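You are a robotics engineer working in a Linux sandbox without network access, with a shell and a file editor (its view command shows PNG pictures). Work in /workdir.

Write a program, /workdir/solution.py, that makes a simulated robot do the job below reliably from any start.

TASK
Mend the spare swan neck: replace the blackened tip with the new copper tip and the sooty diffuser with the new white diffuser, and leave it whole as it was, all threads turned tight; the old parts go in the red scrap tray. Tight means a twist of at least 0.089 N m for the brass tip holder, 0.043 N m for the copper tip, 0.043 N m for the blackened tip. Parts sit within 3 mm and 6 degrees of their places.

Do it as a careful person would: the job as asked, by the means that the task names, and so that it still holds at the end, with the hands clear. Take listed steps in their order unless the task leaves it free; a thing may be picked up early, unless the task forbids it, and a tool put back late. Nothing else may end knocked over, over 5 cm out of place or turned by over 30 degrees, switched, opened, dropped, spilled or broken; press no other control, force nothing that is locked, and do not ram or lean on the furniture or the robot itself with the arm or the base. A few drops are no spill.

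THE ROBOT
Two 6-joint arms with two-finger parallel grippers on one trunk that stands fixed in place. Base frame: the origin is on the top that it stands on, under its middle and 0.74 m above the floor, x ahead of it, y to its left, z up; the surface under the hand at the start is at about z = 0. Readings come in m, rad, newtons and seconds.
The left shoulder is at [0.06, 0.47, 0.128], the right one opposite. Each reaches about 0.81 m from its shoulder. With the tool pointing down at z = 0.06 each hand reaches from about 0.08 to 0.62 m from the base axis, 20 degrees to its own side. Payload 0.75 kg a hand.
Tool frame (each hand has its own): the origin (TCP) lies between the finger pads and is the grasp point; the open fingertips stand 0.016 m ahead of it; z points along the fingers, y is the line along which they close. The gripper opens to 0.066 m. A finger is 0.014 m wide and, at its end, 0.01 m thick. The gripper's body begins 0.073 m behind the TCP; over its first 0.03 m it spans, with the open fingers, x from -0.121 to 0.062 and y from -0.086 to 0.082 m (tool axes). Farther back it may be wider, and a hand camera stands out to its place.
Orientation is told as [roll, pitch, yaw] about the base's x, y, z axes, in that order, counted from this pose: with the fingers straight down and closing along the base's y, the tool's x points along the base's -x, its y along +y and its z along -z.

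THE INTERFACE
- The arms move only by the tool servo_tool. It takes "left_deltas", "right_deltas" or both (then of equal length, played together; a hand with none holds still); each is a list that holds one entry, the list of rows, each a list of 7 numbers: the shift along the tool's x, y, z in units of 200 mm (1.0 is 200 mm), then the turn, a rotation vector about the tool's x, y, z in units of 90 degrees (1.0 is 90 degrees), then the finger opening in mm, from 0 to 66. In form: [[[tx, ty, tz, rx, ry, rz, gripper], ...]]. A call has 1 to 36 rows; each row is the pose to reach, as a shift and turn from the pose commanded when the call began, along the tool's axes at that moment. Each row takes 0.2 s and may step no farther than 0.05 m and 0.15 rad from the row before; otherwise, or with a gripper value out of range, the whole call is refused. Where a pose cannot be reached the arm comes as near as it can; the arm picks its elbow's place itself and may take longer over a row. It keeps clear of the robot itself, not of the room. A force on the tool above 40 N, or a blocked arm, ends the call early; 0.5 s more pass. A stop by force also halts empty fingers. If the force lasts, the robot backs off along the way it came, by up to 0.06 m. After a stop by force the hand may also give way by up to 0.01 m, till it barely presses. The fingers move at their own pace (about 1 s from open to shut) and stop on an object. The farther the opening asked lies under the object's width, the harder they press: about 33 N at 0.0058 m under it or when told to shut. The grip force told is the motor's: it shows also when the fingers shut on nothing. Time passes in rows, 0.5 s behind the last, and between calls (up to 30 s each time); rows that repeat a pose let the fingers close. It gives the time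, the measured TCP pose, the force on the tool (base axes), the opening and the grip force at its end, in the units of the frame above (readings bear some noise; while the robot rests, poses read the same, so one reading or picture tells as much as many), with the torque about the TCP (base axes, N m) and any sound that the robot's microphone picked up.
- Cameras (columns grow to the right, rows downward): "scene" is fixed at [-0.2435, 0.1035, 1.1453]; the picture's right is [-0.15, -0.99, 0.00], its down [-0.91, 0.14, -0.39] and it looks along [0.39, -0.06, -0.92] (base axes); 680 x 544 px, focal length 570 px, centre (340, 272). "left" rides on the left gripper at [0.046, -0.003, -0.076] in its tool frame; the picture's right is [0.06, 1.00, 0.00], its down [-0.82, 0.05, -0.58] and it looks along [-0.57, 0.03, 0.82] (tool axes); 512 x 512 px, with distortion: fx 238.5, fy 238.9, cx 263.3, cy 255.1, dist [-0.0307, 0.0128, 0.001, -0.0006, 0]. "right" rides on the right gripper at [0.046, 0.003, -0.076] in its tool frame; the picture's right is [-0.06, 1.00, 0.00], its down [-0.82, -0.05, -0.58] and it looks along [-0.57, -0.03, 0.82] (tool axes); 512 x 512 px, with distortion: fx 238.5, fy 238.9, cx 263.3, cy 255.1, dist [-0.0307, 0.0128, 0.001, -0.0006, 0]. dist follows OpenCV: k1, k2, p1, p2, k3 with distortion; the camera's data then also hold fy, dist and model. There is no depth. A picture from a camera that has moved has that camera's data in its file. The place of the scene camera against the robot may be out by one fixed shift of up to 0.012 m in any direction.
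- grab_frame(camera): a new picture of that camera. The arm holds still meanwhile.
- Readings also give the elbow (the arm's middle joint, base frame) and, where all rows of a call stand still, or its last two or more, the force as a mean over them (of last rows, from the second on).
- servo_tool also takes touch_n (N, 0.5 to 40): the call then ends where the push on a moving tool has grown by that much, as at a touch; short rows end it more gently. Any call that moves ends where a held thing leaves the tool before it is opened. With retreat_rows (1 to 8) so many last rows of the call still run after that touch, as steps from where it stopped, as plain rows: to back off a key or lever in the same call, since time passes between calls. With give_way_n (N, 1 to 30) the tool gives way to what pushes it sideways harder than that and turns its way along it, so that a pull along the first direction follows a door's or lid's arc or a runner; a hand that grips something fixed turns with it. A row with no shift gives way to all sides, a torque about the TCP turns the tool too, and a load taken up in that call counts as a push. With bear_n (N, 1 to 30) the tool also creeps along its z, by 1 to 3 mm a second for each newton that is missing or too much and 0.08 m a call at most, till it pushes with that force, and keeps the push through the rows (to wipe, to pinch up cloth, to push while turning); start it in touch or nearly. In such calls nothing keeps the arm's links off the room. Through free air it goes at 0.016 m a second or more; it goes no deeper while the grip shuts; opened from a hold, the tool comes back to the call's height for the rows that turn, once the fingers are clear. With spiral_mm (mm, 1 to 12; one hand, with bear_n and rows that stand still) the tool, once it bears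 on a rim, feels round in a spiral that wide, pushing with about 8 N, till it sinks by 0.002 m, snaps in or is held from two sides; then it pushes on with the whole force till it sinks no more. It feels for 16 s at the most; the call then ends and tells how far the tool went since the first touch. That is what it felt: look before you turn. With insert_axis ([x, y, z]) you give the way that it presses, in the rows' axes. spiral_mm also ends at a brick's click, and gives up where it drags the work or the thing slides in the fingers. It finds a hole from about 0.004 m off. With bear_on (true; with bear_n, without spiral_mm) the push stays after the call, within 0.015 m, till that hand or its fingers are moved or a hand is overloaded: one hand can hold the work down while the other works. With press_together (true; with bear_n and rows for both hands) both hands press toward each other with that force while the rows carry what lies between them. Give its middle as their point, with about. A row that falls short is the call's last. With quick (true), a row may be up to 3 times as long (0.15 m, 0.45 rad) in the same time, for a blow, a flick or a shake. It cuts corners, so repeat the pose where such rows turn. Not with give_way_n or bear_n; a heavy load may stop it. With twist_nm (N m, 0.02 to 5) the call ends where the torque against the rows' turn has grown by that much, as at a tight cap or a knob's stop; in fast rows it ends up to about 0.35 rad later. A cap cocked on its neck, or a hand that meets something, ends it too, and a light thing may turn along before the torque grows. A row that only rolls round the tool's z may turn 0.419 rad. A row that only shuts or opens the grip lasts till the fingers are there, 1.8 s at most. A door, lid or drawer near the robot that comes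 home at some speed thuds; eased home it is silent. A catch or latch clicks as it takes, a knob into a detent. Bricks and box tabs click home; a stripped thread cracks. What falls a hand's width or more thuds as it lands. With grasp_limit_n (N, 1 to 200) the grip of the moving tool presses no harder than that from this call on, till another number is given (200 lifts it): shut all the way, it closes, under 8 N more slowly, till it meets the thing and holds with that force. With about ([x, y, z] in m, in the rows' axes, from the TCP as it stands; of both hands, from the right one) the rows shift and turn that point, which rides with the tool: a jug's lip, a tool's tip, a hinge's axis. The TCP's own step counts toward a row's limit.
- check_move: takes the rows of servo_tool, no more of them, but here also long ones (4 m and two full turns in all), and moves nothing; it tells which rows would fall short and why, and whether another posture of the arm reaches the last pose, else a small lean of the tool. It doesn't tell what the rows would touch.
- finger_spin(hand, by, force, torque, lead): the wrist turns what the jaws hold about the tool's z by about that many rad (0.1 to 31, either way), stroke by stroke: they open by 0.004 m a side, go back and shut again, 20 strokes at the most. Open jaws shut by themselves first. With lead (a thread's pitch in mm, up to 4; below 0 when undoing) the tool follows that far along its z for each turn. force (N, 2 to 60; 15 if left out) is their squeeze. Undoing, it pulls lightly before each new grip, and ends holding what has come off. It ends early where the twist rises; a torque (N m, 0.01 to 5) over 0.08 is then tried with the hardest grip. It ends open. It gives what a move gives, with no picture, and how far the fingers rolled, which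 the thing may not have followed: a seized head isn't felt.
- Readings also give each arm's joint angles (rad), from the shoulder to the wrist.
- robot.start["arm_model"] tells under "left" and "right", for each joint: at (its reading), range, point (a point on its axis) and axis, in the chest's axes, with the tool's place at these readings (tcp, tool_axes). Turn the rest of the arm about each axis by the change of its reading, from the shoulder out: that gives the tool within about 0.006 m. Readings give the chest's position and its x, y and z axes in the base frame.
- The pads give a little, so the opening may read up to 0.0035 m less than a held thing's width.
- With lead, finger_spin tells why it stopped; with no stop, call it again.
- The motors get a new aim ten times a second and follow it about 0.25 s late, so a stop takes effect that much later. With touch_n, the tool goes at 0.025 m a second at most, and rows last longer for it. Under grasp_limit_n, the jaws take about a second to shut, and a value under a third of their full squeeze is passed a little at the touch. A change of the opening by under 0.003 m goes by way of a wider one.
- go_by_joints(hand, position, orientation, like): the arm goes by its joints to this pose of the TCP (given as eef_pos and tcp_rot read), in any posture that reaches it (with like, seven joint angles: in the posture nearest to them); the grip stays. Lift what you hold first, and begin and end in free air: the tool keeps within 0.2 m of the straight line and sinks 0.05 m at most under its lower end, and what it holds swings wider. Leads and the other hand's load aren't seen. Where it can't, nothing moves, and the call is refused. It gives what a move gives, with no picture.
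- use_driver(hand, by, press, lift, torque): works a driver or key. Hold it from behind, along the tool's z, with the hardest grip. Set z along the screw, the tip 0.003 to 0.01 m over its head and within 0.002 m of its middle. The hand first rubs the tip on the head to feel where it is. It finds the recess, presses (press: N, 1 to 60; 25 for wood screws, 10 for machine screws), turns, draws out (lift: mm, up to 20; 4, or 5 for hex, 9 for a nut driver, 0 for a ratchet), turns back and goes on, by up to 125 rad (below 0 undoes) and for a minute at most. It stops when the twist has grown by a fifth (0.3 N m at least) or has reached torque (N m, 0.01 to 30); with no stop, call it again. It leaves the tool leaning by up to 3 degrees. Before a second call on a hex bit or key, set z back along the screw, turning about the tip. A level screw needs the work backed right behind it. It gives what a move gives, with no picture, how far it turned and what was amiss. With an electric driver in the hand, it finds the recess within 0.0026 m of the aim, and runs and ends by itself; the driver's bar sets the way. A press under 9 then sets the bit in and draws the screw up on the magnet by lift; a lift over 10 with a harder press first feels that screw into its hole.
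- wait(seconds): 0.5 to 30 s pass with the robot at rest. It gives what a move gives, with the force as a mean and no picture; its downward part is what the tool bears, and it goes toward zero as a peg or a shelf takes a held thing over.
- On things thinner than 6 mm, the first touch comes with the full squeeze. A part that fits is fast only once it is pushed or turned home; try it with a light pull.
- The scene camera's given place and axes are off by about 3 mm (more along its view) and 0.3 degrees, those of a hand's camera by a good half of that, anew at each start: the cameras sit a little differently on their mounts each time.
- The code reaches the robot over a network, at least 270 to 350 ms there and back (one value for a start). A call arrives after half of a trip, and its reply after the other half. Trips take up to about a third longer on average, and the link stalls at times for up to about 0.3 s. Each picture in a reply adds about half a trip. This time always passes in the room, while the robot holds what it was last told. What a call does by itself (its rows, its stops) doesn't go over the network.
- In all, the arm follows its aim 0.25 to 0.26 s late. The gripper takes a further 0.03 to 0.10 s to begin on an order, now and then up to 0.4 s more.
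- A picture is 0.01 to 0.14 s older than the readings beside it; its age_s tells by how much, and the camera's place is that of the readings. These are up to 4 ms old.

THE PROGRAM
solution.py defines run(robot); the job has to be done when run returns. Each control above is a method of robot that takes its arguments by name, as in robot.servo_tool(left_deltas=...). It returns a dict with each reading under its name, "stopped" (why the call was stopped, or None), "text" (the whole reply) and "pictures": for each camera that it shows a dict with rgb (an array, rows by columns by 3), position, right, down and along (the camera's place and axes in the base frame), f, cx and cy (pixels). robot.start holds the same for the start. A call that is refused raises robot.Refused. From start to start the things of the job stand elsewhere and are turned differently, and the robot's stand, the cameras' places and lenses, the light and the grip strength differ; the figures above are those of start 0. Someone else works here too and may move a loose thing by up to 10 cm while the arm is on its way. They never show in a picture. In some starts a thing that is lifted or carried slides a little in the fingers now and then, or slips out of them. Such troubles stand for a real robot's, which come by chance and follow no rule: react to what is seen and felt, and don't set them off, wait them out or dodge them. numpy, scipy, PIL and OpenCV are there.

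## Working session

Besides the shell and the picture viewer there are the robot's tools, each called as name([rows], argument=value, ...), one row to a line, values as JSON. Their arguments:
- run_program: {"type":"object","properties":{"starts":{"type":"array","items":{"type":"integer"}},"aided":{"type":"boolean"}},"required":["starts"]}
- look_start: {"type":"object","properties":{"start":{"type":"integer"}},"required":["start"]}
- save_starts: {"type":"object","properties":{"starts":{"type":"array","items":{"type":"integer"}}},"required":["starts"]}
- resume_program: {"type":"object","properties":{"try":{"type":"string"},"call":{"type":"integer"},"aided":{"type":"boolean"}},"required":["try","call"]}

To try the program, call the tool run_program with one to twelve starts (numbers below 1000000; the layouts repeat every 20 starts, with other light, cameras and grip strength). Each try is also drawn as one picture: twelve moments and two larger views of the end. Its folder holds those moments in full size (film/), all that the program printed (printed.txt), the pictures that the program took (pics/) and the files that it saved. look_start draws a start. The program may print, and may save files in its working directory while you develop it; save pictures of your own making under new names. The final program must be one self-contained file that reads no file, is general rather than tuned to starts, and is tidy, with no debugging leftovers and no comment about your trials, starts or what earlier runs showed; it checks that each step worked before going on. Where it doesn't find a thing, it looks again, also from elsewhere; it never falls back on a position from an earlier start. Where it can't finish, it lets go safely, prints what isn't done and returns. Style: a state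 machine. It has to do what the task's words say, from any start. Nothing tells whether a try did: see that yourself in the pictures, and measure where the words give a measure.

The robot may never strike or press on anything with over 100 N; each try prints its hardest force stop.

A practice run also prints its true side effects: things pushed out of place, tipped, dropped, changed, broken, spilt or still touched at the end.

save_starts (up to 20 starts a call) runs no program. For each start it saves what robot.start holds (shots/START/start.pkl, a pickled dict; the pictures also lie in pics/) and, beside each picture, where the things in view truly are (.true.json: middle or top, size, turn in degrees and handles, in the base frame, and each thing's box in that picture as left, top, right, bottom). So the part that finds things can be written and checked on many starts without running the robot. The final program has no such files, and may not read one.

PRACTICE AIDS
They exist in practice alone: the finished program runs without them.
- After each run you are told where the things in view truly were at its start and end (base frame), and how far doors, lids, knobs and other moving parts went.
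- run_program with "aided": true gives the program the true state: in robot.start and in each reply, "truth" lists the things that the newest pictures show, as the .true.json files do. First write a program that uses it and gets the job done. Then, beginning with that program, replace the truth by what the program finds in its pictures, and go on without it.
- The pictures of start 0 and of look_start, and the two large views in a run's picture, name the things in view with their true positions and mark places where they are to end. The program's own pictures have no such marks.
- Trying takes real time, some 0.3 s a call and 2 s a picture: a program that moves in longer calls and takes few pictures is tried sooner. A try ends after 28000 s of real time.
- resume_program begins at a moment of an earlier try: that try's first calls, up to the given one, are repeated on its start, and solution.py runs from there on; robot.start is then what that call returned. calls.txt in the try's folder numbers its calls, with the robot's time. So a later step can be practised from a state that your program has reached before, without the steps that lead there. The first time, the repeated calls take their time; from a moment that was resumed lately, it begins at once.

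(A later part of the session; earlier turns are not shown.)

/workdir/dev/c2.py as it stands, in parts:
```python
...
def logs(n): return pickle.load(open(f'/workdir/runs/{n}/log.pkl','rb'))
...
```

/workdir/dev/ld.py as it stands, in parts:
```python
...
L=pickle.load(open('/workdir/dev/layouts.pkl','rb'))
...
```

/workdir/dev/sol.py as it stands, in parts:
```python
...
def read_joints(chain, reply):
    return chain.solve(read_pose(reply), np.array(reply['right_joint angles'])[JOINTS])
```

View /workdir/v/m.png

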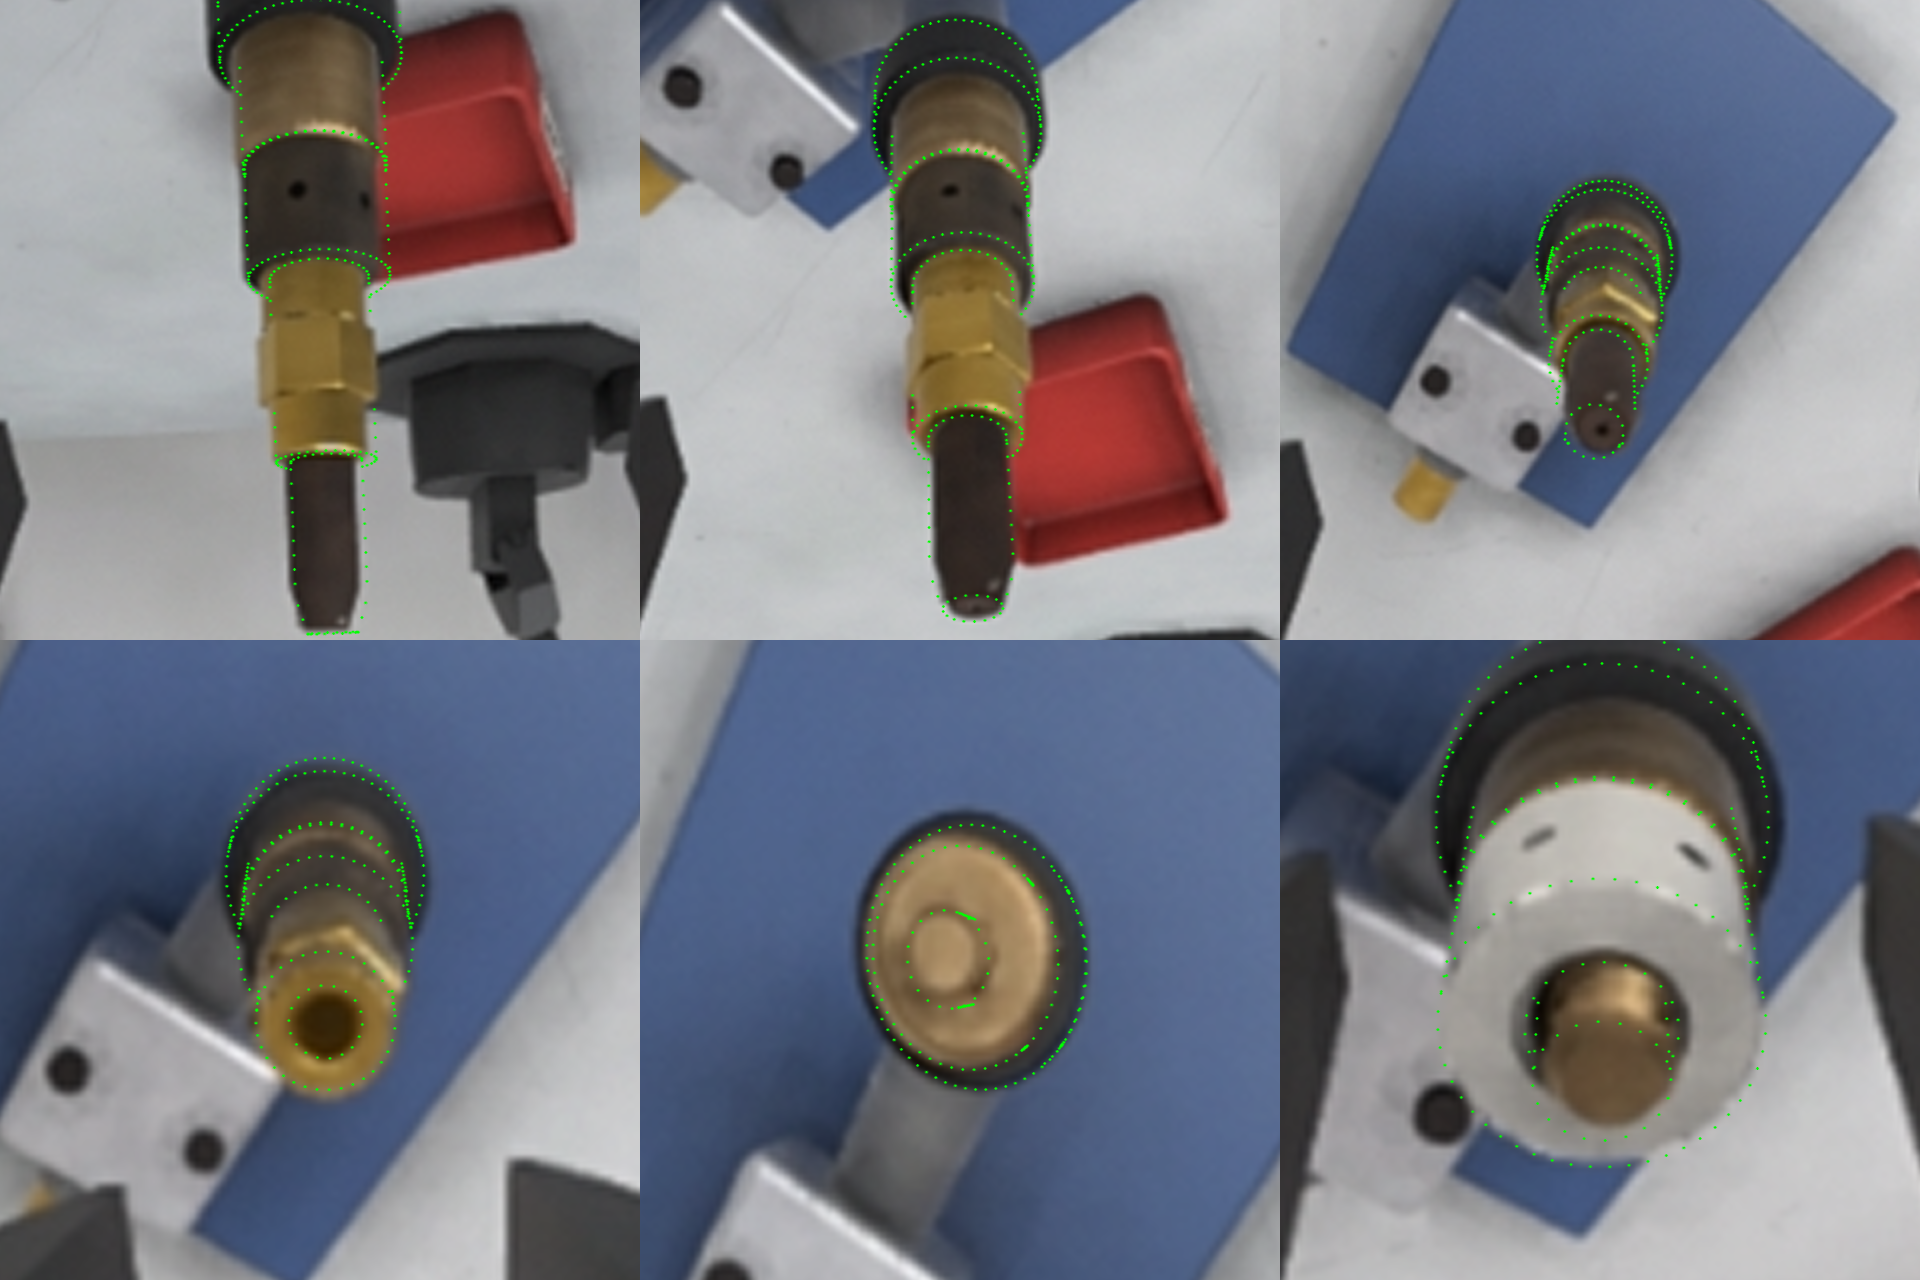

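```bash
cd /workdir/dev; cat > t13.py <<'E'
from c2 import *
ch,M,P=pickle.load(open('cal_s2.pkl','rb'))
for n,a,b in (('020_start2',4,27),('024_start2',83,90),('025_start2',0,16),('025_start2',63,140)):
    log=logs(n);cum=0;print(n)
    for i,(name,kw,o) in enumerate(log):
        if not a<=i<=b: continue
        if name=='grab_frame':
            print('          ',[(t['name'][:5],t['yaw'],t['centre'][2]) for t in o['truth'] if t['name'][:4] in('swan','bras','copp')]);continue
        d=kw['right_deltas'][0][-1] if name=='servo_tool' else [0]*7
        if name!='wait': print(i,name[:5],'cmd %.1f'%(d[5]*90),'q6 %.2f'%np.degrees(read_joints(ch,o)[5]),'Tz',o['right_wrist_torque'][2],'w',o['right_width'],o['right_grip_force'],(o['stopped'] or '')[:90],end=' ')
        else: print('wait',o['right_wrist_torque'][2],end='')
        if i+1<len(log) and log[i+1][0] not in('grab_frame','wait'): print()
E
python3 t13.py
```

```text
020_start2
4 servo cmd 0.0 q6 138.77 Tz -0.03 w 0.0137 33.0  
5 servo cmd -3.4 q6 135.96 Tz -0.14 w 0.0137 33.1  wait -0.07           [('swan ', -143.0, 0.075), ('brass', -152.0, 0.157), ('coppe', -148.0, 0.015)]
8 servo cmd -3.4 q6 132.46 Tz -0.06 w 0.0137 32.9  wait -0.02           [('swan ', -143.0, 0.075), ('brass', -149.0, 0.157), ('coppe', -148.0, 0.015)]
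11 servo cmd -3.4 q6 128.82 Tz -0.06 w 0.0137 33.2  wait -0.05           [('swan ', -143.0, 0.075), ('brass', -145.0, 0.157), ('coppe', -148.0, 0.015)]
14 servo cmd -3.4 q6 125.57 Tz -0.04 w 0.0137 33.0  wait -0.07           [('swan ', -143.0, 0.075), ('brass', -142.0, 0.157), ('coppe', -148.0, 0.015)]
17 servo cmd -3.4 q6 121.73 Tz -0.05 w 0.0137 33.1  wait -0.06           [('swan ', -143.0, 0.075), ('brass', -138.0, 0.157), ('coppe', -148.0, 0.015)]
20 servo cmd 137.2 q6 -100.86 Tz -0.01 w 0.0137 32.9             [('swan ', -143.0, 0.075), ('brass', 85.0, 0.158), ('coppe', -148.0, 0.015)]
22 servo cmd 0.0 q6 -101.30 Tz 0.0 w 0.0296 0.2  
23 servo cmd -120.0 q6 137.89 Tz 0.01 w 0.0296 0.0  
24 servo cmd 0.0 q6 138.40 Tz 0.02 w 0.0139 32.7  
25 servo cmd 120.0 q6 -100.58 Tz -0.03 w 0.0139 33.0             [('swan ', -143.0, 0.075), ('brass', -36.0, 0.159), ('coppe', -148.0, 0.015)]
27 servo cmd 0.0 q6 -101.25 Tz 0.0 w 0.0297 0.0  
024_start2
83 servo cmd 34.3 q6 119.56 Tz 0.02 w 0.0137 32.4             [('swan ', -139.0, 0.075), ('brass', 106.0, 0.157), ('coppe', -148.0, 0.015)]
85 servo cmd 0.0 q6 120.10 Tz 0.0 w 0.0298 0.1  
86 servo cmd 120.0 q6 -119.48 Tz 0.03 w 0.0298 0.0  
87 servo cmd 0.0 q6 -120.11 Tz 0.0 w 0.0136 33.0  
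88 servo cmd -154.3 q6 -89.89 Tz -0.13 w 0.0136 33.3 stopped in row 6 (right hand): the torque grew by the amount asked; the commanded pose is             [('swan ', -139.0, 0.075), ('brass', 76.0, 0.157), ('coppe', -148.0, 0.015)]
025_start2
0 start cmd 0.0 q6 -98.66 Tz -0.11 w 0.0136 32.8             [('swan ', -140.0, 0.075), ('brass', 84.0, 0.157), ('coppe', -148.0, 0.015)]
2 go_by cmd 0.0 q6 -98.94 Tz -0.03 w 0.0136 32.9  
3 servo cmd 3.4 q6 -95.89 Tz 0.13 w 0.0136 33.8  wait 0.07           [('swan ', -140.0, 0.075), ('brass', 81.0, 0.157), ('coppe', -148.0, 0.015)]
6 servo cmd 3.4 q6 -92.94 Tz 0.17 w 0.0136 32.7  wait 0.12           [('swan ', -140.0, 0.075), ('brass', 78.0, 0.157), ('coppe', -148.0, 0.015)]
9 servo cmd 3.4 q6 -89.51 Tz 0.22 w 0.0136 33.2  wait 0.14           [('swan ', -140.0, 0.075), ('brass', 75.0, 0.157), ('coppe', -148.0, 0.015)]
12 servo cmd 3.4 q6 -86.49 Tz 0.26 w 0.0137 33.1  wait 0.15           [('swan ', -140.0, 0.075), ('brass', 73.0, 0.157), ('coppe', -148.0, 0.015)]
15 servo cmd 0.0 q6 -85.07 Tz 0.0 w 0.0301 0.0             [('swan ', -140.0, 0.075), ('brass', 73.0, 0.157), ('coppe', -148.0, 0.015)]
025_start2
63 servo cmd 67.5 q6 137.85 Tz 0.01 w 0.0086 33.2             [('swan ', -139.0, 0.075), ('brass', 75.0, 0.157), ('coppe', 73.0, 0.179)]
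65 servo cmd 0.0 q6 138.11 Tz -0.02 w 0.0305 0.0  
66 servo cmd -171.9 q6 -32.71 Tz -0.04 w 0.0305 0.1  
67 servo cmd 0.0 q6 -33.23 Tz 0.0 w 0.0082 33.7  
68 servo cmd 8.6 q6 -25.08 Tz 0.02 w 0.0082 32.9  wait -0.01           [('swan ', -139.0, 0.075), ('brass', 75.0, 0.157), ('coppe', 64.0, 0.179)]
71 servo cmd 8.6 q6 -16.42 Tz 0.06 w 0.0082 32.3  wait 0.01           [('swan ', -139.0, 0.075), ('brass', 75.0, 0.157), ('coppe', 55.0, 0.179)]
74 servo cmd 8.6 q6 -8.07 Tz -0.01 w 0.0082 33.2  wait -0.01           [('swan ', -139.0, 0.075), ('brass', 75.0, 0.157), ('coppe', 46.0, 0.179)]
77 servo cmd 8.6 q6 0.74 Tz 0.02 w 0.0082 32.8  wait 0.0           [('swan ', -139.0, 0.075), ('brass', 75.0, 0.157), ('coppe', 37.0, 0.179)]
80 servo cmd 8.6 q6 9.06 Tz -0.02 w 0.0082 33.5  wait 0.0           [('swan ', -139.0, 0.075), ('brass', 75.0, 0.157), ('coppe', 29.0, 0.179)]
83 servo cmd 8.6 q6 17.97 Tz 0.0 w 0.0082 33.1  wait 0.01           [('swan ', -139.0, 0.075), ('brass', 75.0, 0.157), ('coppe', 20.0, 0.179)]
86 servo cmd 8.6 q6 26.13 Tz 0.01 w 0.0082 32.9  wait 0.01           [('swan ', -139.0, 0.075), ('brass', 75.0, 0.157), ('coppe', 11.0, 0.179)]
89 servo cmd 8.6 q6 35.14 Tz 0.02 w 0.0082 33.0  wait 0.03           [('swan ', -139.0, 0.075), ('brass', 75.0, 0.157), ('coppe', 2.0, 0.179)]
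92 servo cmd 8.6 q6 43.13 Tz 0.02 w 0.0082 33.0  wait 0.05           [('swan ', -139.0, 0.075), ('brass', 75.0, 0.157), ('coppe', -6.0, 0.179)]
95 servo cmd 8.6 q6 51.68 Tz 0.12 w 0.0082 32.7  wait 0.09           [('swan ', -139.0, 0.075), ('brass', 75.0, 0.157), ('coppe', -14.0, 0.179)]
98 servo cmd 8.6 q6 60.31 Tz 0.15 w 0.0082 33.4  wait 0.09           [('swan ', -139.0, 0.075), ('brass', 74.0, 0.157), ('coppe', -22.0, 0.179)]
101 servo cmd 8.6 q6 69.16 Tz 0.06 w 0.0083 32.9  wait 0.05           [('swan ', -139.0, 0.075), ('brass', 74.0, 0.157), ('coppe', -22.0, 0.179)]
104 servo cmd 8.6 q6 77.52 Tz 0.07 w 0.0086 32.7  wait 0.01           [('swan ', -139.0, 0.075), ('brass', 74.0, 0.157), ('coppe', -22.0, 0.179)]
107 servo cmd 8.6 q6 86.22 Tz 0.08 w 0.0086 33.1  wait 0.09           [('swan ', -139.0, 0.075), ('brass', 74.0, 0.157), ('coppe', -23.0, 0.179)]
110 servo cmd 8.6 q6 94.93 Tz 0.1 w 0.0085 32.6  wait 0.08           [('swan ', -139.0, 0.075), ('brass', 74.0, 0.157), ('coppe', -23.0, 0.179)]
113 servo cmd 8.6 q6 103.73 Tz 0.04 w 0.0082 33.0  wait 0.07           [('swan ', -139.0, 0.075), ('brass', 74.0, 0.157), ('coppe', -23.0, 0.179)]
116 servo cmd 8.6 q6 111.87 Tz 0.11 w 0.0082 33.2  wait 0.05           [('swan ', -139.0, 0.075), ('brass', 74.0, 0.157), ('coppe', -23.0, 0.179)]
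119 servo cmd 8.6 q6 120.45 Tz 0.12 w 0.0084 32.7  wait 0.08           [('swan ', -139.0, 0.075), ('brass', 73.0, 0.157), ('coppe', -23.0, 0.179)]
122 servo cmd 8.6 q6 129.17 Tz 0.04 w 0.0085 32.6  wait 0.03           [('swan ', -139.0, 0.075), ('brass', 73.0, 0.157), ('coppe', -24.0, 0.179)]
125 servo cmd 8.6 q6 138.15 Tz 0.01 w 0.0085 33.4  wait -0.04           [('swan ', -139.0, 0.075), ('brass', 73.0, 0.157), ('coppe', -23.0, 0.179)]
128 servo cmd 8.6 q6 146.49 Tz 0.11 w 0.0085 32.4  wait 0.07           [('swan ', -139.0, 0.075), ('brass', 73.0, 0.157), ('coppe', -24.0, 0.179)]
131 servo cmd 8.6 q6 155.12 Tz 0.09 w 0.0084 32.7  wait 0.08           [('swan ', -139.0, 0.075), ('brass', 73.0, 0.157), ('coppe', -24.0, 0.179)]
134 servo cmd 8.6 q6 163.76 Tz 0.02 w 0.0085 33.0  wait -0.01           [('swan ', -139.0, 0.075), ('brass', 73.0, 0.157), ('coppe', -24.0, 0.179)]
137 servo cmd 8.6 q6 171.86 Tz 0.14 w 0.0084 32.7  wait 0.06           [('swan ', -139.0, 0.075), ('brass', 73.0, 0.157), ('coppe', -24.0, 0.179)]
```

```bash
cd /workdir/dev; python3 - <<'E'
from c2 import *
log=logs('030_start1')
for n,kw,o in log:
    if n=='check_move': print({k:v for k,v in o.items() if k!='pictures'});
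print(log[0][2].keys())
S=set()
import glob
for f in glob.glob('../runs/0[12]*_start2/log.pkl'):
    for n,kw,o in pickle.load(open(f,'rb')):
        if o.get('stopped'): S.add(o['stopped'][:260])
        for l in o['text'].split('\n'):
            if not l.startswith(('left','right_','chest','clock','stopped','taken','right joints')): S.add('T:'+l[:200])
for s in sorted(S)[:40]: print(s)
for k,T in L.items():
    n=np.array(T['nickel gas shroud']['centre']);print(k,T['red scrap tray']['centre'][:2],T['red scrap tray']['yaw'],n[:2],'dif-neck %.3f'%norm((n-T['white diffuser']['centre'])[:2]),T['blackened tip']['yaw']-T['swan neck holder']['yaw'] if 'blackened tip' in T else None)
E
```

```text
{'stopped': None, 'text': "right hand would fall short: row 1 (row 1: the arm would meet the robot's body; short by 0.021 m and 0.0 rad; no clear posture reaches the last pose from here; it does with the tool turned by [-0.227, -0.122, 0.0] rad about the base axes)", 'right hand would fall short': "row 1 (row 1: the arm would meet the robot's body; short by 0.021 m and 0.0 rad; no clear posture reaches the last pose from here; it does with the tool turned by [-0.227, -0.122, 0.0] rad about the base axes)", 'truth': [{'name': 'swan neck holder', 'centre': [0.153, -0.068, 0.075], 'size': [0.163, 0.11, 0.15], 'yaw': -55.0, 'tilt': 0, 'foot_top_z': [0.0, 0.15]}, {'name': 'white diffuser', 'centre': [0.149, -0.249, 0.028], 'size': [0.02, 0.02, 0.016], 'yaw': -88.0, 'tilt': 0, 'foot_top_z': [0.02, 0.036]}, {'name': 'copper tip', 'centre': [0.062, -0.344, 0.015], 'size': [0.01, 0.01, 0.03], 'yaw': -33.0, 'tilt': 0, 'foot_top_z': [0.0, 0.03]}, {'name': 'nickel gas shroud', 'centre': [0.168, -0.09, 0.154], 'size': [0.028, 0.028, 0.084], 'yaw': -55.0, 'tilt': 0, 'foot_top_z': [0.112, 0.196]},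 {'name': 'blackened tip', 'centre': [0.168, -0.09, 0.179], 'size': [0.01, 0.01, 0.03], 'yaw': -55.0, 'tilt': 0, 'foot_top_z': [0.164, 0.194]}, {'name': 'red scrap tray', 'top': [0.163, 0.141, 0.004], 'size': [0.12, 0.09], 'yaw': -93.0}, {'name': 'spares board', 'centre': [0.15, -0.277, 0.013], 'size': [0.12, 0.08, 0.026], 'yaw': -88.0, 'tilt': 0, 'foot_top_z': [0.0, 0.026]}, {'name': 'neck leaflet', 'centre': [0.44, -0.052, 0.133], 'size': [0.42, 0.193, 0.265], 'yaw': -108.0, 'tilt': 0, 'foot_top_z': [0.0, 0.265]}]}
{'stopped': None, 'text': "right hand would fall short: row 1 (row 1: the arm would meet the robot's body; short by 0.053 m and 0.279 rad; no clear posture reaches the last pose from here)", 'right hand would fall short': "row 1 (row 1: the arm would meet the robot's body; short by 0.053 m and 0.279 rad; no clear posture reaches the last pose from here)", 'truth': [{'name': 'swan neck holder', 'centre': [0.153, -0.068, 0.075], 'size': [0.163, 0.11, 0.15], 'yaw': -55.0, 'tilt': 0, 'foot_top_z': [0.0, 0.15]}, {'name': 'white diffuser', 'centre': [0.149, -0.249, 0.028], 'size': [0.02, 0.02, 0.016], 'yaw': -88.0, 'tilt': 0, 'foot_top_z': [0.02, 0.036]}, {'name': 'copper tip', 'centre': [0.062, -0.344, 0.015], 'size': [0.01, 0.01, 0.03], 'yaw': -33.0, 'tilt': 0, 'foot_top_z': [0.0, 0.03]}, {'name': 'nickel gas shroud', 'centre': [0.168, -0.09, 0.154], 'size': [0.028, 0.028, 0.084], 'yaw': -55.0, 'tilt': 0, 'foot_top_z': [0.112, 0.196]}, {'name': 'blackened tip', 'centre': [0.168, -0.09, 0.179], 'size': [0.01, 0.01, 0.03], 'yaw': -55.0, 'tilt': 0, 'foot_top_z': [0.164, 0.194]}, {'name': 'red scrap tray', 'top': [0.163, 0.141, 0.004], 'size': [0.12, 0.09], 'yaw': -93.0}, {'name': 'spares board', 'centre': [0.15, -0.277, 0.013], 'size': [0.12, 0.08, 0.026], 'yaw': -88.0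, 'tilt': 0, 'foot_top_z': [0.0, 0.026]}, {'name': 'neck leaflet', 'centre': [0.44, -0.052, 0.133], 'size': [0.42, 0.193, 0.265], 'yaw': -108.0, 'tilt': 0, 'foot_top_z': [0.0, 0.265]}]}
{'stopped': None, 'text': "right hand would fall short: row 1 (row 1: the arm would meet the robot's body; short by 0.077 m and 0.82 rad; no clear posture reaches the last pose from here)", 'right hand would fall short': "row 1 (row 1: the arm would meet the robot's body; short by 0.077 m and 0.82 rad; no clear posture reaches the last pose from here)", 'truth': [{'name': 'swan neck holder', 'centre': [0.153, -0.068, 0.075], 'size': [0.163, 0.11, 0.15], 'yaw': -55.0, 'tilt': 0, 'foot_top_z': [0.0, 0.15]}, {'name': 'white diffuser', 'centre': [0.149, -0.249, 0.028], 'size': [0.02, 0.02, 0.016], 'yaw': -88.0, 'tilt': 0, 'foot_top_z': [0.02, 0.036]}, {'name': 'copper tip', 'centre': [0.062, -0.344, 0.015], 'size': [0.01, 0.01, 0.03], 'yaw': -33.0, 'tilt': 0, 'foot_top_z': [0.0, 0.03]}, {'name': 'nickel gas shroud', 'centre': [0.168, -0.09, 0.154], 'size': [0.028, 0.028, 0.084], 'yaw': -55.0, 'tilt': 0, 'foot_top_z': [0.112, 0.196]}, {'name': 'blackened tip', 'centre': [0.168, -0.09, 0.179], 'size': [0.01, 0.01, 0.03], 'yaw': -55.0, 'tilt': 0, 'foot_top_z': [0.164, 0.194]}, {'name': 'red scrap tray', 'top': [0.163, 0.141, 0.004], 'size': [0.12, 0.09], 'yaw': -93.0}, {'name': 'spares board', 'centre': [0.15, -0.277, 0.013], 'size': [0.12, 0.08, 0.026], 'yaw': -88.0, 'tilt': 0, 'foot_top_z': [0.0, 0.026]}, {'name': 'neck leaflet', 'centre': [0.44, -0.052, 0.133], 'size': [0.42, 0.193, 0.265], 'yaw': -108.0, 'tilt': 0, 'foot_top_z': [0.0, 0.265]}]}
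{'stopped': None, 'text': "right hand would fall short: row 1 (row 1: the arm would meet the robot's body; short by 0.077 m and 1.239 rad; no clear posture reaches the last pose from here)", 'right hand would fall short': "row 1 (row 1: the arm would meet the robot's body; short by 0.077 m and 1.239 rad; no clear posture reaches the last pose from here)", 'truth': [{'name': 'swan neck holder', 'centre': [0.153, -0.068, 0.075], 'size': [0.163, 0.11, 0.15], 'yaw': -55.0, 'tilt': 0, 'foot_top_z': [0.0, 0.15]}, {'name': 'white diffuser', 'centre': [0.149, -0.249, 0.028], 'size': [0.02, 0.02, 0.016], 'yaw': -88.0, 'tilt': 0, 'foot_top_z': [0.02, 0.036]}, {'name': 'copper tip', 'centre': [0.062, -0.344, 0.015], 'size': [0.01, 0.01, 0.03], 'yaw': -33.0, 'tilt': 0, 'foot_top_z': [0.0, 0.03]}, {'name': 'nickel gas shroud', 'centre': [0.168, -0.09, 0.154], 'size': [0.028, 0.028, 0.084], 'yaw': -55.0, 'tilt': 0, 'foot_top_z': [0.112, 0.196]}, {'name': 'blackened tip', 'centre': [0.168, -0.09, 0.179], 'size': [0.01, 0.01, 0.03], 'yaw': -55.0, 'tilt': 0, 'foot_top_z': [0.164, 0.194]}, {'name': 'red scrap tray', 'top': [0.163, 0.141, 0.004], 'size': [0.12, 0.09], 'yaw': -93.0}, {'name': 'spares board', 'centre': [0.15, -0.277, 0.013], 'size': [0.12, 0.08, 0.026], 'yaw': -88.0, 'tilt': 0, 'foot_top_z': [0.0, 0.026]}, {'name': 'neck leaflet', 'centre': [0.44, -0.052, 0.133], 'size': [0.42, 0.193, 0.265], 'yaw': -108.0, 'tilt': 0, 'foot_top_z': [0.0, 0.265]}]}
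{'stopped': None, 'text': "right hand would fall short: row 1 (row 1: the arm would meet the robot's body; short by 0.081 m and 1.641 rad; no clear posture reaches the last pose from here; it does with the tool turned by [-0.262, 0.035, 0.0] rad about the base axes)", 'right hand would fall short': "row 1 (row 1: the arm would meet the robot's body; short by 0.081 m and 1.641 rad; no clear posture reaches the last pose from here; it does with the tool turned by [-0.262, 0.035, 0.0] rad about the base axes)", 'truth': [{'name': 'swan neck holder', 'centre': [0.153, -0.068, 0.075], 'size': [0.163, 0.11, 0.15], 'yaw': -55.0, 'tilt': 0, 'foot_top_z': [0.0, 0.15]}, {'name': 'white diffuser', 'centre': [0.149, -0.249, 0.028], 'size': [0.02, 0.02, 0.016], 'yaw': -88.0, 'tilt': 0, 'foot_top_z': [0.02, 0.036]}, {'name': 'copper tip', 'centre': [0.062, -0.344, 0.015], 'size': [0.01, 0.01, 0.03], 'yaw': -33.0, 'tilt': 0, 'foot_top_z': [0.0, 0.03]}, {'name': 'nickel gas shroud', 'centre': [0.168, -0.09, 0.154], 'size': [0.028, 0.028, 0.084], 'yaw': -55.0, 'tilt': 0, 'foot_top_z': [0.112, 0.196]}, {'name': 'blackened tip', 'centre': [0.168, -0.09, 0.179], 'size': [0.01, 0.01, 0.03], 'yaw': -55.0, 'tilt': 0, 'foot_top_z': [0.164, 0.194]}, {'name': 'red scrap tray', 'top': [0.163, 0.141, 0.004], 'size': [0.12, 0.09], 'yaw': -93.0}, {'name': 'spares board', 'centre': [0.15, -0.277, 0.013], 'size': [0.12, 0.08, 0.026], 'yaw': -88.0, 'tilt': 0, 'foot_top_z': [0.0, 0.026]}, {'name': 'neck leaflet', 'centre': [0.44, -0.052, 0.133], 'size': [0.42, 0.193, 0.265], 'yaw': -108.0, 'tilt': 0, 'foot_top_z': [0.0, 0.265]}]}
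{'stopped': None, 'text': 'every row is in reach', 'every row is in reach': '', 'truth': [{'name': 'swan neck holder', 'centre': [0.153, -0.068, 0.075], 'size': [0.163, 0.11, 0.15], 'yaw': -55.0, 'tilt': 0, 'foot_top_z': [0.0, 0.15]}, {'name': 'white diffuser', 'centre': [0.149, -0.249, 0.028], 'size': [0.02, 0.02, 0.016], 'yaw': -88.0, 'tilt': 0, 'foot_top_z': [0.02, 0.036]}, {'name': 'copper tip', 'centre': [0.062, -0.344, 0.015], 'size': [0.01, 0.01, 0.03], 'yaw': -33.0, 'tilt': 0, 'foot_top_z': [0.0, 0.03]}, {'name': 'nickel gas shroud', 'centre': [0.168, -0.09, 0.154], 'size': [0.028, 0.028, 0.084], 'yaw': -55.0, 'tilt': 0, 'foot_top_z': [0.112, 0.196]}, {'name': 'blackened tip', 'centre': [0.168, -0.09, 0.179], 'size': [0.01, 0.01, 0.03], 'yaw': -55.0, 'tilt': 0, 'foot_top_z': [0.164, 0.194]}, {'name': 'red scrap tray', 'top': [0.163, 0.141, 0.004], 'size': [0.12, 0.09], 'yaw': -93.0}, {'name': 'spares board', 'centre': [0.15, -0.277, 0.013], 'size': [0.12, 0.08, 0.026], 'yaw': -88.0, 'tilt': 0, 'foot_top_z': [0.0, 0.026]}, {'name': 'neck leaflet', 'centre': [0.44, -0.052, 0.133], 'size': [0.42, 0.193, 0.265], 'yaw': -108.0, 'tilt': 0, 'foot_top_z': [0.0, 0.265]}]}
{'stopped': None, 'text': "right hand would fall short: row 1 (row 1: the arm would meet the robot's body; short by 0.057 m and 0.314 rad; no clear posture reaches the last pose from here)", 'right hand would fall short': "row 1 (row 1: the arm would meet the robot's body; short by 0.057 m and 0.314 rad; no clear posture reaches the last pose from here)", 'truth': [{'name': 'swan neck holder', 'centre': [0.153, -0.068, 0.075], 'size': [0.163, 0.11, 0.15], 'yaw': -55.0, 'tilt': 0, 'foot_top_z': [0.0, 0.15]}, {'name': 'white diffuser', 'centre': [0.149, -0.249, 0.028], 'size': [0.02, 0.02, 0.016], 'yaw': -88.0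, 'tilt': 0, 'foot_top_z': [0.02, 0.036]}, {'name': 'copper tip', 'centre': [0.062, -0.344, 0.015], 'size': [0.01, 0.01, 0.03], 'yaw': -33.0, 'tilt': 0, 'foot_top_z': [0.0, 0.03]}, {'name': 'nickel gas shroud', 'centre': [0.168, -0.09, 0.154], 'size': [0.028, 0.028, 0.084], 'yaw': -55.0, 'tilt': 0, 'foot_top_z': [0.112, 0.196]}, {'name': 'blackened tip', 'centre': [0.168, -0.09, 0.179], 'size': [0.01, 0.01, 0.03], 'yaw': -55.0, 'tilt': 0, 'foot_top_z': [0.164, 0.194]}, {'name': 'red scrap tray', 'top': [0.163, 0.141, 0.004], 'size': [0.12, 0.09], 'yaw': -93.0}, {'name': 'spares board', 'centre': [0.15, -0.277, 0.013], 'size': [0.12, 0.08, 0.026], 'yaw': -88.0, 'tilt': 0, 'foot_top_z': [0.0, 0.026]}, {'name': 'neck leaflet', 'centre': [0.44, -0.052, 0.133], 'size': [0.42, 0.193, 0.265], 'yaw': -108.0, 'tilt': 0, 'foot_top_z': [0.0, 0.265]}]}
{'stopped': None, 'text': "right hand would fall short: row 1 (row 1: the arm would meet the robot's body; short by 0.073 m and 0.768 rad; no clear posture reaches the last pose from here)", 'right hand would fall short': "row 1 (row 1: the arm would meet the robot's body; short by 0.073 m and 0.768 rad; no clear posture reaches the last pose from here)", 'truth': [{'name': 'swan neck holder', 'centre': [0.153, -0.068, 0.075], 'size': [0.163, 0.11, 0.15], 'yaw': -55.0, 'tilt': 0, 'foot_top_z': [0.0, 0.15]}, {'name': 'white diffuser', 'centre': [0.149, -0.249, 0.028], 'size': [0.02, 0.02, 0.016], 'yaw': -88.0, 'tilt': 0, 'foot_top_z': [0.02, 0.036]}, {'name': 'copper tip', 'centre': [0.062, -0.344, 0.015], 'size': [0.01, 0.01, 0.03], 'yaw': -33.0, 'tilt': 0, 'foot_top_z': [0.0, 0.03]}, {'name': 'nickel gas shroud', 'centre': [0.168, -0.09, 0.154], 'size': [0.028, 0.028, 0.084], 'yaw': -55.0, 'tilt': 0, 'foot_top_z': [0.112, 0.196]}, {'name':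 'blackened tip', 'centre': [0.168, -0.09, 0.179], 'size': [0.01, 0.01, 0.03], 'yaw': -55.0, 'tilt': 0, 'foot_top_z': [0.164, 0.194]}, {'name': 'red scrap tray', 'top': [0.163, 0.141, 0.004], 'size': [0.12, 0.09], 'yaw': -93.0}, {'name': 'spares board', 'centre': [0.15, -0.277, 0.013], 'size': [0.12, 0.08, 0.026], 'yaw': -88.0, 'tilt': 0, 'foot_top_z': [0.0, 0.026]}, {'name': 'neck leaflet', 'centre': [0.44, -0.052, 0.133], 'size': [0.42, 0.193, 0.265], 'yaw': -108.0, 'tilt': 0, 'foot_top_z': [0.0, 0.265]}]}
{'stopped': None, 'text': "right hand would fall short: row 1 (row 1: the arm would meet the robot's body; short by 0.073 m and 1.187 rad; no clear posture reaches the last pose from here)", 'right hand would fall short': "row 1 (row 1: the arm would meet the robot's body; short by 0.073 m and 1.187 rad; no clear posture reaches the last pose from here)", 'truth': [{'name': 'swan neck holder', 'centre': [0.153, -0.068, 0.075], 'size': [0.163, 0.11, 0.15], 'yaw': -55.0, 'tilt': 0, 'foot_top_z': [0.0, 0.15]}, {'name': 'white diffuser', 'centre': [0.149, -0.249, 0.028], 'size': [0.02, 0.02, 0.016], 'yaw': -88.0, 'tilt': 0, 'foot_top_z': [0.02, 0.036]}, {'name': 'copper tip', 'centre': [0.062, -0.344, 0.015], 'size': [0.01, 0.01, 0.03], 'yaw': -33.0, 'tilt': 0, 'foot_top_z': [0.0, 0.03]}, {'name': 'nickel gas shroud', 'centre': [0.168, -0.09, 0.154], 'size': [0.028, 0.028, 0.084], 'yaw': -55.0, 'tilt': 0, 'foot_top_z': [0.112, 0.196]}, {'name': 'blackened tip', 'centre': [0.168, -0.09, 0.179], 'size': [0.01, 0.01, 0.03], 'yaw': -55.0, 'tilt': 0, 'foot_top_z': [0.164, 0.194]}, {'name': 'red scrap tray', 'top': [0.163, 0.141, 0.004], 'size': [0.12, 0.09], 'yaw': -93.0}, {'name': 'spares board', 'centre': [0.15, -0.277, 0.013], 'size': [0.12, 0.08, 0.026], 'yaw': -88.0, 'tilt':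 0, 'foot_top_z': [0.0, 0.026]}, {'name': 'neck leaflet', 'centre': [0.44, -0.052, 0.133], 'size': [0.42, 0.193, 0.265], 'yaw': -108.0, 'tilt': 0, 'foot_top_z': [0.0, 0.265]}]}
{'stopped': None, 'text': "right hand would fall short: row 1 (row 1: the arm would meet the robot's body; short by 0.078 m and 1.571 rad; no clear posture reaches the last pose from here; it does with the tool turned by [0.035, 0.262, -0.052] rad about the base axes)", 'right hand would fall short': "row 1 (row 1: the arm would meet the robot's body; short by 0.078 m and 1.571 rad; no clear posture reaches the last pose from here; it does with the tool turned by [0.035, 0.262, -0.052] rad about the base axes)", 'truth': [{'name': 'swan neck holder', 'centre': [0.153, -0.068, 0.075], 'size': [0.163, 0.11, 0.15], 'yaw': -55.0, 'tilt': 0, 'foot_top_z': [0.0, 0.15]}, {'name': 'white diffuser', 'centre': [0.149, -0.249, 0.028], 'size': [0.02, 0.02, 0.016], 'yaw': -88.0, 'tilt': 0, 'foot_top_z': [0.02, 0.036]}, {'name': 'copper tip', 'centre': [0.062, -0.344, 0.015], 'size': [0.01, 0.01, 0.03], 'yaw': -33.0, 'tilt': 0, 'foot_top_z': [0.0, 0.03]}, {'name': 'nickel gas shroud', 'centre': [0.168, -0.09, 0.154], 'size': [0.028, 0.028, 0.084], 'yaw': -55.0, 'tilt': 0, 'foot_top_z': [0.112, 0.196]}, {'name': 'blackened tip', 'centre': [0.168, -0.09, 0.179], 'size': [0.01, 0.01, 0.03], 'yaw': -55.0, 'tilt': 0, 'foot_top_z': [0.164, 0.194]}, {'name': 'red scrap tray', 'top': [0.163, 0.141, 0.004], 'size': [0.12, 0.09], 'yaw': -93.0}, {'name': 'spares board', 'centre': [0.15, -0.277, 0.013], 'size': [0.12, 0.08, 0.026], 'yaw': -88.0, 'tilt': 0, 'foot_top_z': [0.0, 0.026]}, {'name': 'neck leaflet', 'centre': [0.44, -0.052, 0.133], 'size': [0.42, 0.193, 0.265], 'yaw': -108.0, 'tilt': 0, 'foot_top_z': [0.0, 0.265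]}]}
{'stopped': None, 'text': 'every row is in reach', 'every row is in reach': '', 'truth': [{'name': 'swan neck holder', 'centre': [0.153, -0.068, 0.075], 'size': [0.163, 0.11, 0.15], 'yaw': -55.0, 'tilt': 0, 'foot_top_z': [0.0, 0.15]}, {'name': 'white diffuser', 'centre': [0.149, -0.249, 0.028], 'size': [0.02, 0.02, 0.016], 'yaw': -88.0, 'tilt': 0, 'foot_top_z': [0.02, 0.036]}, {'name': 'copper tip', 'centre': [0.062, -0.344, 0.015], 'size': [0.01, 0.01, 0.03], 'yaw': -33.0, 'tilt': 0, 'foot_top_z': [0.0, 0.03]}, {'name': 'nickel gas shroud', 'centre': [0.168, -0.09, 0.154], 'size': [0.028, 0.028, 0.084], 'yaw': -55.0, 'tilt': 0, 'foot_top_z': [0.112, 0.196]}, {'name': 'blackened tip', 'centre': [0.168, -0.09, 0.179], 'size': [0.01, 0.01, 0.03], 'yaw': -55.0, 'tilt': 0, 'foot_top_z': [0.164, 0.194]}, {'name': 'red scrap tray', 'top': [0.163, 0.141, 0.004], 'size': [0.12, 0.09], 'yaw': -93.0}, {'name': 'spares board', 'centre': [0.15, -0.277, 0.013], 'size': [0.12, 0.08, 0.026], 'yaw': -88.0, 'tilt': 0, 'foot_top_z': [0.0, 0.026]}, {'name': 'neck leaflet', 'centre': [0.44, -0.052, 0.133], 'size': [0.42, 0.193, 0.265], 'yaw': -108.0, 'tilt': 0, 'foot_top_z': [0.0, 0.265]}]}
{'stopped': None, 'text': "right hand would fall short: row 1 (row 1: the arm would meet the robot's body; short by 0.06 m and 0.367 rad; no clear posture reaches the last pose from here)", 'right hand would fall short': "row 1 (row 1: the arm would meet the robot's body; short by 0.06 m and 0.367 rad; no clear posture reaches the last pose from here)", 'truth': [{'name': 'swan neck holder', 'centre': [0.153, -0.068, 0.075], 'size': [0.163, 0.11, 0.15], 'yaw': -55.0, 'tilt': 0, 'foot_top_z': [0.0, 0.15]}, {'name': 'white diffuser', 'centre': [0.149, -0.249, 0.028], 'size': [0.02, 0.02, 0.016], 'yaw':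 -88.0, 'tilt': 0, 'foot_top_z': [0.02, 0.036]}, {'name': 'copper tip', 'centre': [0.062, -0.344, 0.015], 'size': [0.01, 0.01, 0.03], 'yaw': -33.0, 'tilt': 0, 'foot_top_z': [0.0, 0.03]}, {'name': 'nickel gas shroud', 'centre': [0.168, -0.09, 0.154], 'size': [0.028, 0.028, 0.084], 'yaw': -55.0, 'tilt': 0, 'foot_top_z': [0.112, 0.196]}, {'name': 'blackened tip', 'centre': [0.168, -0.09, 0.179], 'size': [0.01, 0.01, 0.03], 'yaw': -55.0, 'tilt': 0, 'foot_top_z': [0.164, 0.194]}, {'name': 'red scrap tray', 'top': [0.163, 0.141, 0.004], 'size': [0.12, 0.09], 'yaw': -93.0}, {'name': 'spares board', 'centre': [0.15, -0.277, 0.013], 'size': [0.12, 0.08, 0.026], 'yaw': -88.0, 'tilt': 0, 'foot_top_z': [0.0, 0.026]}, {'name': 'neck leaflet', 'centre': [0.44, -0.052, 0.133], 'size': [0.42, 0.193, 0.265], 'yaw': -108.0, 'tilt': 0, 'foot_top_z': [0.0, 0.265]}]}
{'stopped': None, 'text': "right hand would fall short: row 1 (row 1: the arm would meet the robot's body; short by 0.068 m and 0.75 rad; no clear posture reaches the last pose from here)", 'right hand would fall short': "row 1 (row 1: the arm would meet the robot's body; short by 0.068 m and 0.75 rad; no clear posture reaches the last pose from here)", 'truth': [{'name': 'swan neck holder', 'centre': [0.153, -0.068, 0.075], 'size': [0.163, 0.11, 0.15], 'yaw': -55.0, 'tilt': 0, 'foot_top_z': [0.0, 0.15]}, {'name': 'white diffuser', 'centre': [0.149, -0.249, 0.028], 'size': [0.02, 0.02, 0.016], 'yaw': -88.0, 'tilt': 0, 'foot_top_z': [0.02, 0.036]}, {'name': 'copper tip', 'centre': [0.062, -0.344, 0.015], 'size': [0.01, 0.01, 0.03], 'yaw': -33.0, 'tilt': 0, 'foot_top_z': [0.0, 0.03]}, {'name': 'nickel gas shroud', 'centre': [0.168, -0.09, 0.154], 'size': [0.028, 0.028, 0.084], 'yaw': -55.0, 'tilt': 0, 'foot_top_z': [0.112, 0.196]},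 {'name': 'blackened tip', 'centre': [0.168, -0.09, 0.179], 'size': [0.01, 0.01, 0.03], 'yaw': -55.0, 'tilt': 0, 'foot_top_z': [0.164, 0.194]}, {'name': 'red scrap tray', 'top': [0.163, 0.141, 0.004], 'size': [0.12, 0.09], 'yaw': -93.0}, {'name': 'spares board', 'centre': [0.15, -0.277, 0.013], 'size': [0.12, 0.08, 0.026], 'yaw': -88.0, 'tilt': 0, 'foot_top_z': [0.0, 0.026]}, {'name': 'neck leaflet', 'centre': [0.44, -0.052, 0.133], 'size': [0.42, 0.193, 0.265], 'yaw': -108.0, 'tilt': 0, 'foot_top_z': [0.0, 0.265]}]}
{'stopped': None, 'text': "right hand would fall short: row 1 (row 1: the arm would meet the robot's body; short by 0.071 m and 1.152 rad; no clear posture reaches the last pose from here)", 'right hand would fall short': "row 1 (row 1: the arm would meet the robot's body; short by 0.071 m and 1.152 rad; no clear posture reaches the last pose from here)", 'truth': [{'name': 'swan neck holder', 'centre': [0.153, -0.068, 0.075], 'size': [0.163, 0.11, 0.15], 'yaw': -55.0, 'tilt': 0, 'foot_top_z': [0.0, 0.15]}, {'name': 'white diffuser', 'centre': [0.149, -0.249, 0.028], 'size': [0.02, 0.02, 0.016], 'yaw': -88.0, 'tilt': 0, 'foot_top_z': [0.02, 0.036]}, {'name': 'copper tip', 'centre': [0.062, -0.344, 0.015], 'size': [0.01, 0.01, 0.03], 'yaw': -33.0, 'tilt': 0, 'foot_top_z': [0.0, 0.03]}, {'name': 'nickel gas shroud', 'centre': [0.168, -0.09, 0.154], 'size': [0.028, 0.028, 0.084], 'yaw': -55.0, 'tilt': 0, 'foot_top_z': [0.112, 0.196]}, {'name': 'blackened tip', 'centre': [0.168, -0.09, 0.179], 'size': [0.01, 0.01, 0.03], 'yaw': -55.0, 'tilt': 0, 'foot_top_z': [0.164, 0.194]}, {'name': 'red scrap tray', 'top': [0.163, 0.141, 0.004], 'size': [0.12, 0.09], 'yaw': -93.0}, {'name': 'spares board', 'centre': [0.15, -0.277, 0.013], 'size': [0.12, 0.08, 0.026], 'yaw': -88.0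, 'tilt': 0, 'foot_top_z': [0.0, 0.026]}, {'name': 'neck leaflet', 'centre': [0.44, -0.052, 0.133], 'size': [0.42, 0.193, 0.265], 'yaw': -108.0, 'tilt': 0, 'foot_top_z': [0.0, 0.265]}]}
{'stopped': None, 'text': "right hand would fall short: row 1 (row 1: the arm would meet the robot's body; short by 0.074 m and 1.501 rad; another posture of the arm reaches the last pose)", 'right hand would fall short': "row 1 (row 1: the arm would meet the robot's body; short by 0.074 m and 1.501 rad; another posture of the arm reaches the last pose)", 'truth': [{'name': 'swan neck holder', 'centre': [0.153, -0.068, 0.075], 'size': [0.163, 0.11, 0.15], 'yaw': -55.0, 'tilt': 0, 'foot_top_z': [0.0, 0.15]}, {'name': 'white diffuser', 'centre': [0.149, -0.249, 0.028], 'size': [0.02, 0.02, 0.016], 'yaw': -88.0, 'tilt': 0, 'foot_top_z': [0.02, 0.036]}, {'name': 'copper tip', 'centre': [0.062, -0.344, 0.015], 'size': [0.01, 0.01, 0.03], 'yaw': -33.0, 'tilt': 0, 'foot_top_z': [0.0, 0.03]}, {'name': 'nickel gas shroud', 'centre': [0.168, -0.09, 0.154], 'size': [0.028, 0.028, 0.084], 'yaw': -55.0, 'tilt': 0, 'foot_top_z': [0.112, 0.196]}, {'name': 'blackened tip', 'centre': [0.168, -0.09, 0.179], 'size': [0.01, 0.01, 0.03], 'yaw': -55.0, 'tilt': 0, 'foot_top_z': [0.164, 0.194]}, {'name': 'red scrap tray', 'top': [0.163, 0.141, 0.004], 'size': [0.12, 0.09], 'yaw': -93.0}, {'name': 'spares board', 'centre': [0.15, -0.277, 0.013], 'size': [0.12, 0.08, 0.026], 'yaw': -88.0, 'tilt': 0, 'foot_top_z': [0.0, 0.026]}, {'name': 'neck leaflet', 'centre': [0.44, -0.052, 0.133], 'size': [0.42, 0.193, 0.265], 'yaw': -108.0, 'tilt': 0, 'foot_top_z': [0.0, 0.265]}]}
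dict_keys(['stopped', 'text', 'clock', 'left_eef_pos', 'left_tcp_rot', 'left_ft_force', 'left_wrist_torque', 'left_width', 'left_grip_force', 'left_joint angles', 'left_elbow', 'right_eef_pos', 'right_tcp_rot', 'right_ft_force', 'right_wrist_torque', 'right_width', 'right_grip_force', 'right_joint angles', 'right_elbow', 'chest position', 'chest axes', 'truth', 'pictures', 'arm_model'])
T:right hand out of reach, approached as far as the arm can: row 7 (row 7: joint 6 at its end (1 is at the shoulder); short by 0.001 m and 0.087 rad)
stopped in row 10 (right hand): the force on the tool changed by as much as was asked; the commanded pose now lies on the row's line, as far along as the tool got
stopped in row 11 (right hand): the force on the tool changed by as much as was asked; the commanded pose now lies on the row's line, as far along as the tool got
stopped in row 3 (right hand): the torque grew by the amount asked; the commanded pose is now the measured one
stopped in row 4 (right hand): the torque grew by the amount asked; the commanded pose is now the measured one
stopped in row 5 (right hand): the force on the tool changed by as much as was asked; the commanded pose now lies on the row's line, as far along as the tool got
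stopped in row 6 (right hand): the torque grew by the amount asked; the commanded pose is now the measured one
stopped in row 8 (right hand): the held thing left the tool; the commanded pose is now the measured one
stopped in row 9 (right hand): the held thing left the tool; the commanded pose is now the measured one
0 [0.135, 0.139] -98.0 [ 0.2  -0.09] dif-neck 0.150 None
1 [0.163, 0.141] -93.0 [ 0.17 -0.09] dif-neck 0.160 0.0
2 [0.137, 0.149] -69.0 [ 0.18 -0.08] dif-neck 0.149 0.0
3 [0.157, 0.155] -104.0 [ 0.16 -0.08] dif-neck 0.163 0.0
4 [0.126, 0.138] -86.0 [ 0.23 -0.07] dif-neck 0.156 0.0
5 [0.153, 0.133] -71.0 [ 0.22 -0.08] dif-neck 0.154 0.0
6 [0.167, 0.16] -86.0 [ 0.2  -0.06] dif-neck 0.205 0.0
7 [0.148, 0.121] -83.0 [ 0.19 -0.1 ] dif-neck 0.150 0.0
8 [0.13, 0.143] -92.0 [ 0.2  -0.06] dif-neck 0.139 None
9 [0.112, 0.154] -112.0 [ 0.16 -0.08] dif-neck 0.134 None
10 [0.105, 0.138] -103.0 [ 0.21 -0.07] dif-neck 0.180 None
11 [0.163, 0.144] -90.0 [ 0.26 -0.07] dif-neck 0.174 0.0
12 [0.107, 0.136] -91.0 [ 0.23 -0.09] dif-neck 0.170 0.0
13 [0.109, 0.137] -80.0 [ 0.24 -0.08] dif-neck 0.188 0.0
14 [0.119, 0.102] -94.0 [ 0.17 -0.1 ] dif-neck 0.169 None
15 [0.169, 0.146] -97.0 [ 0.21 -0.08] dif-neck 0.153 None
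16 [0.146, 0.14] -101.0 [ 0.19 -0.09] dif-neck 0.143 None
17 [0.168, 0.143] -87.0 [ 0.22 -0.07] dif-neck 0.203 0.0
18 [0.166, 0.154] -91.0 [ 0.22 -0.06] dif-neck 0.203 None
19 [0.165, 0.156] -118.0 [ 0.18 -0.09] dif-neck 0.184 0.0
```

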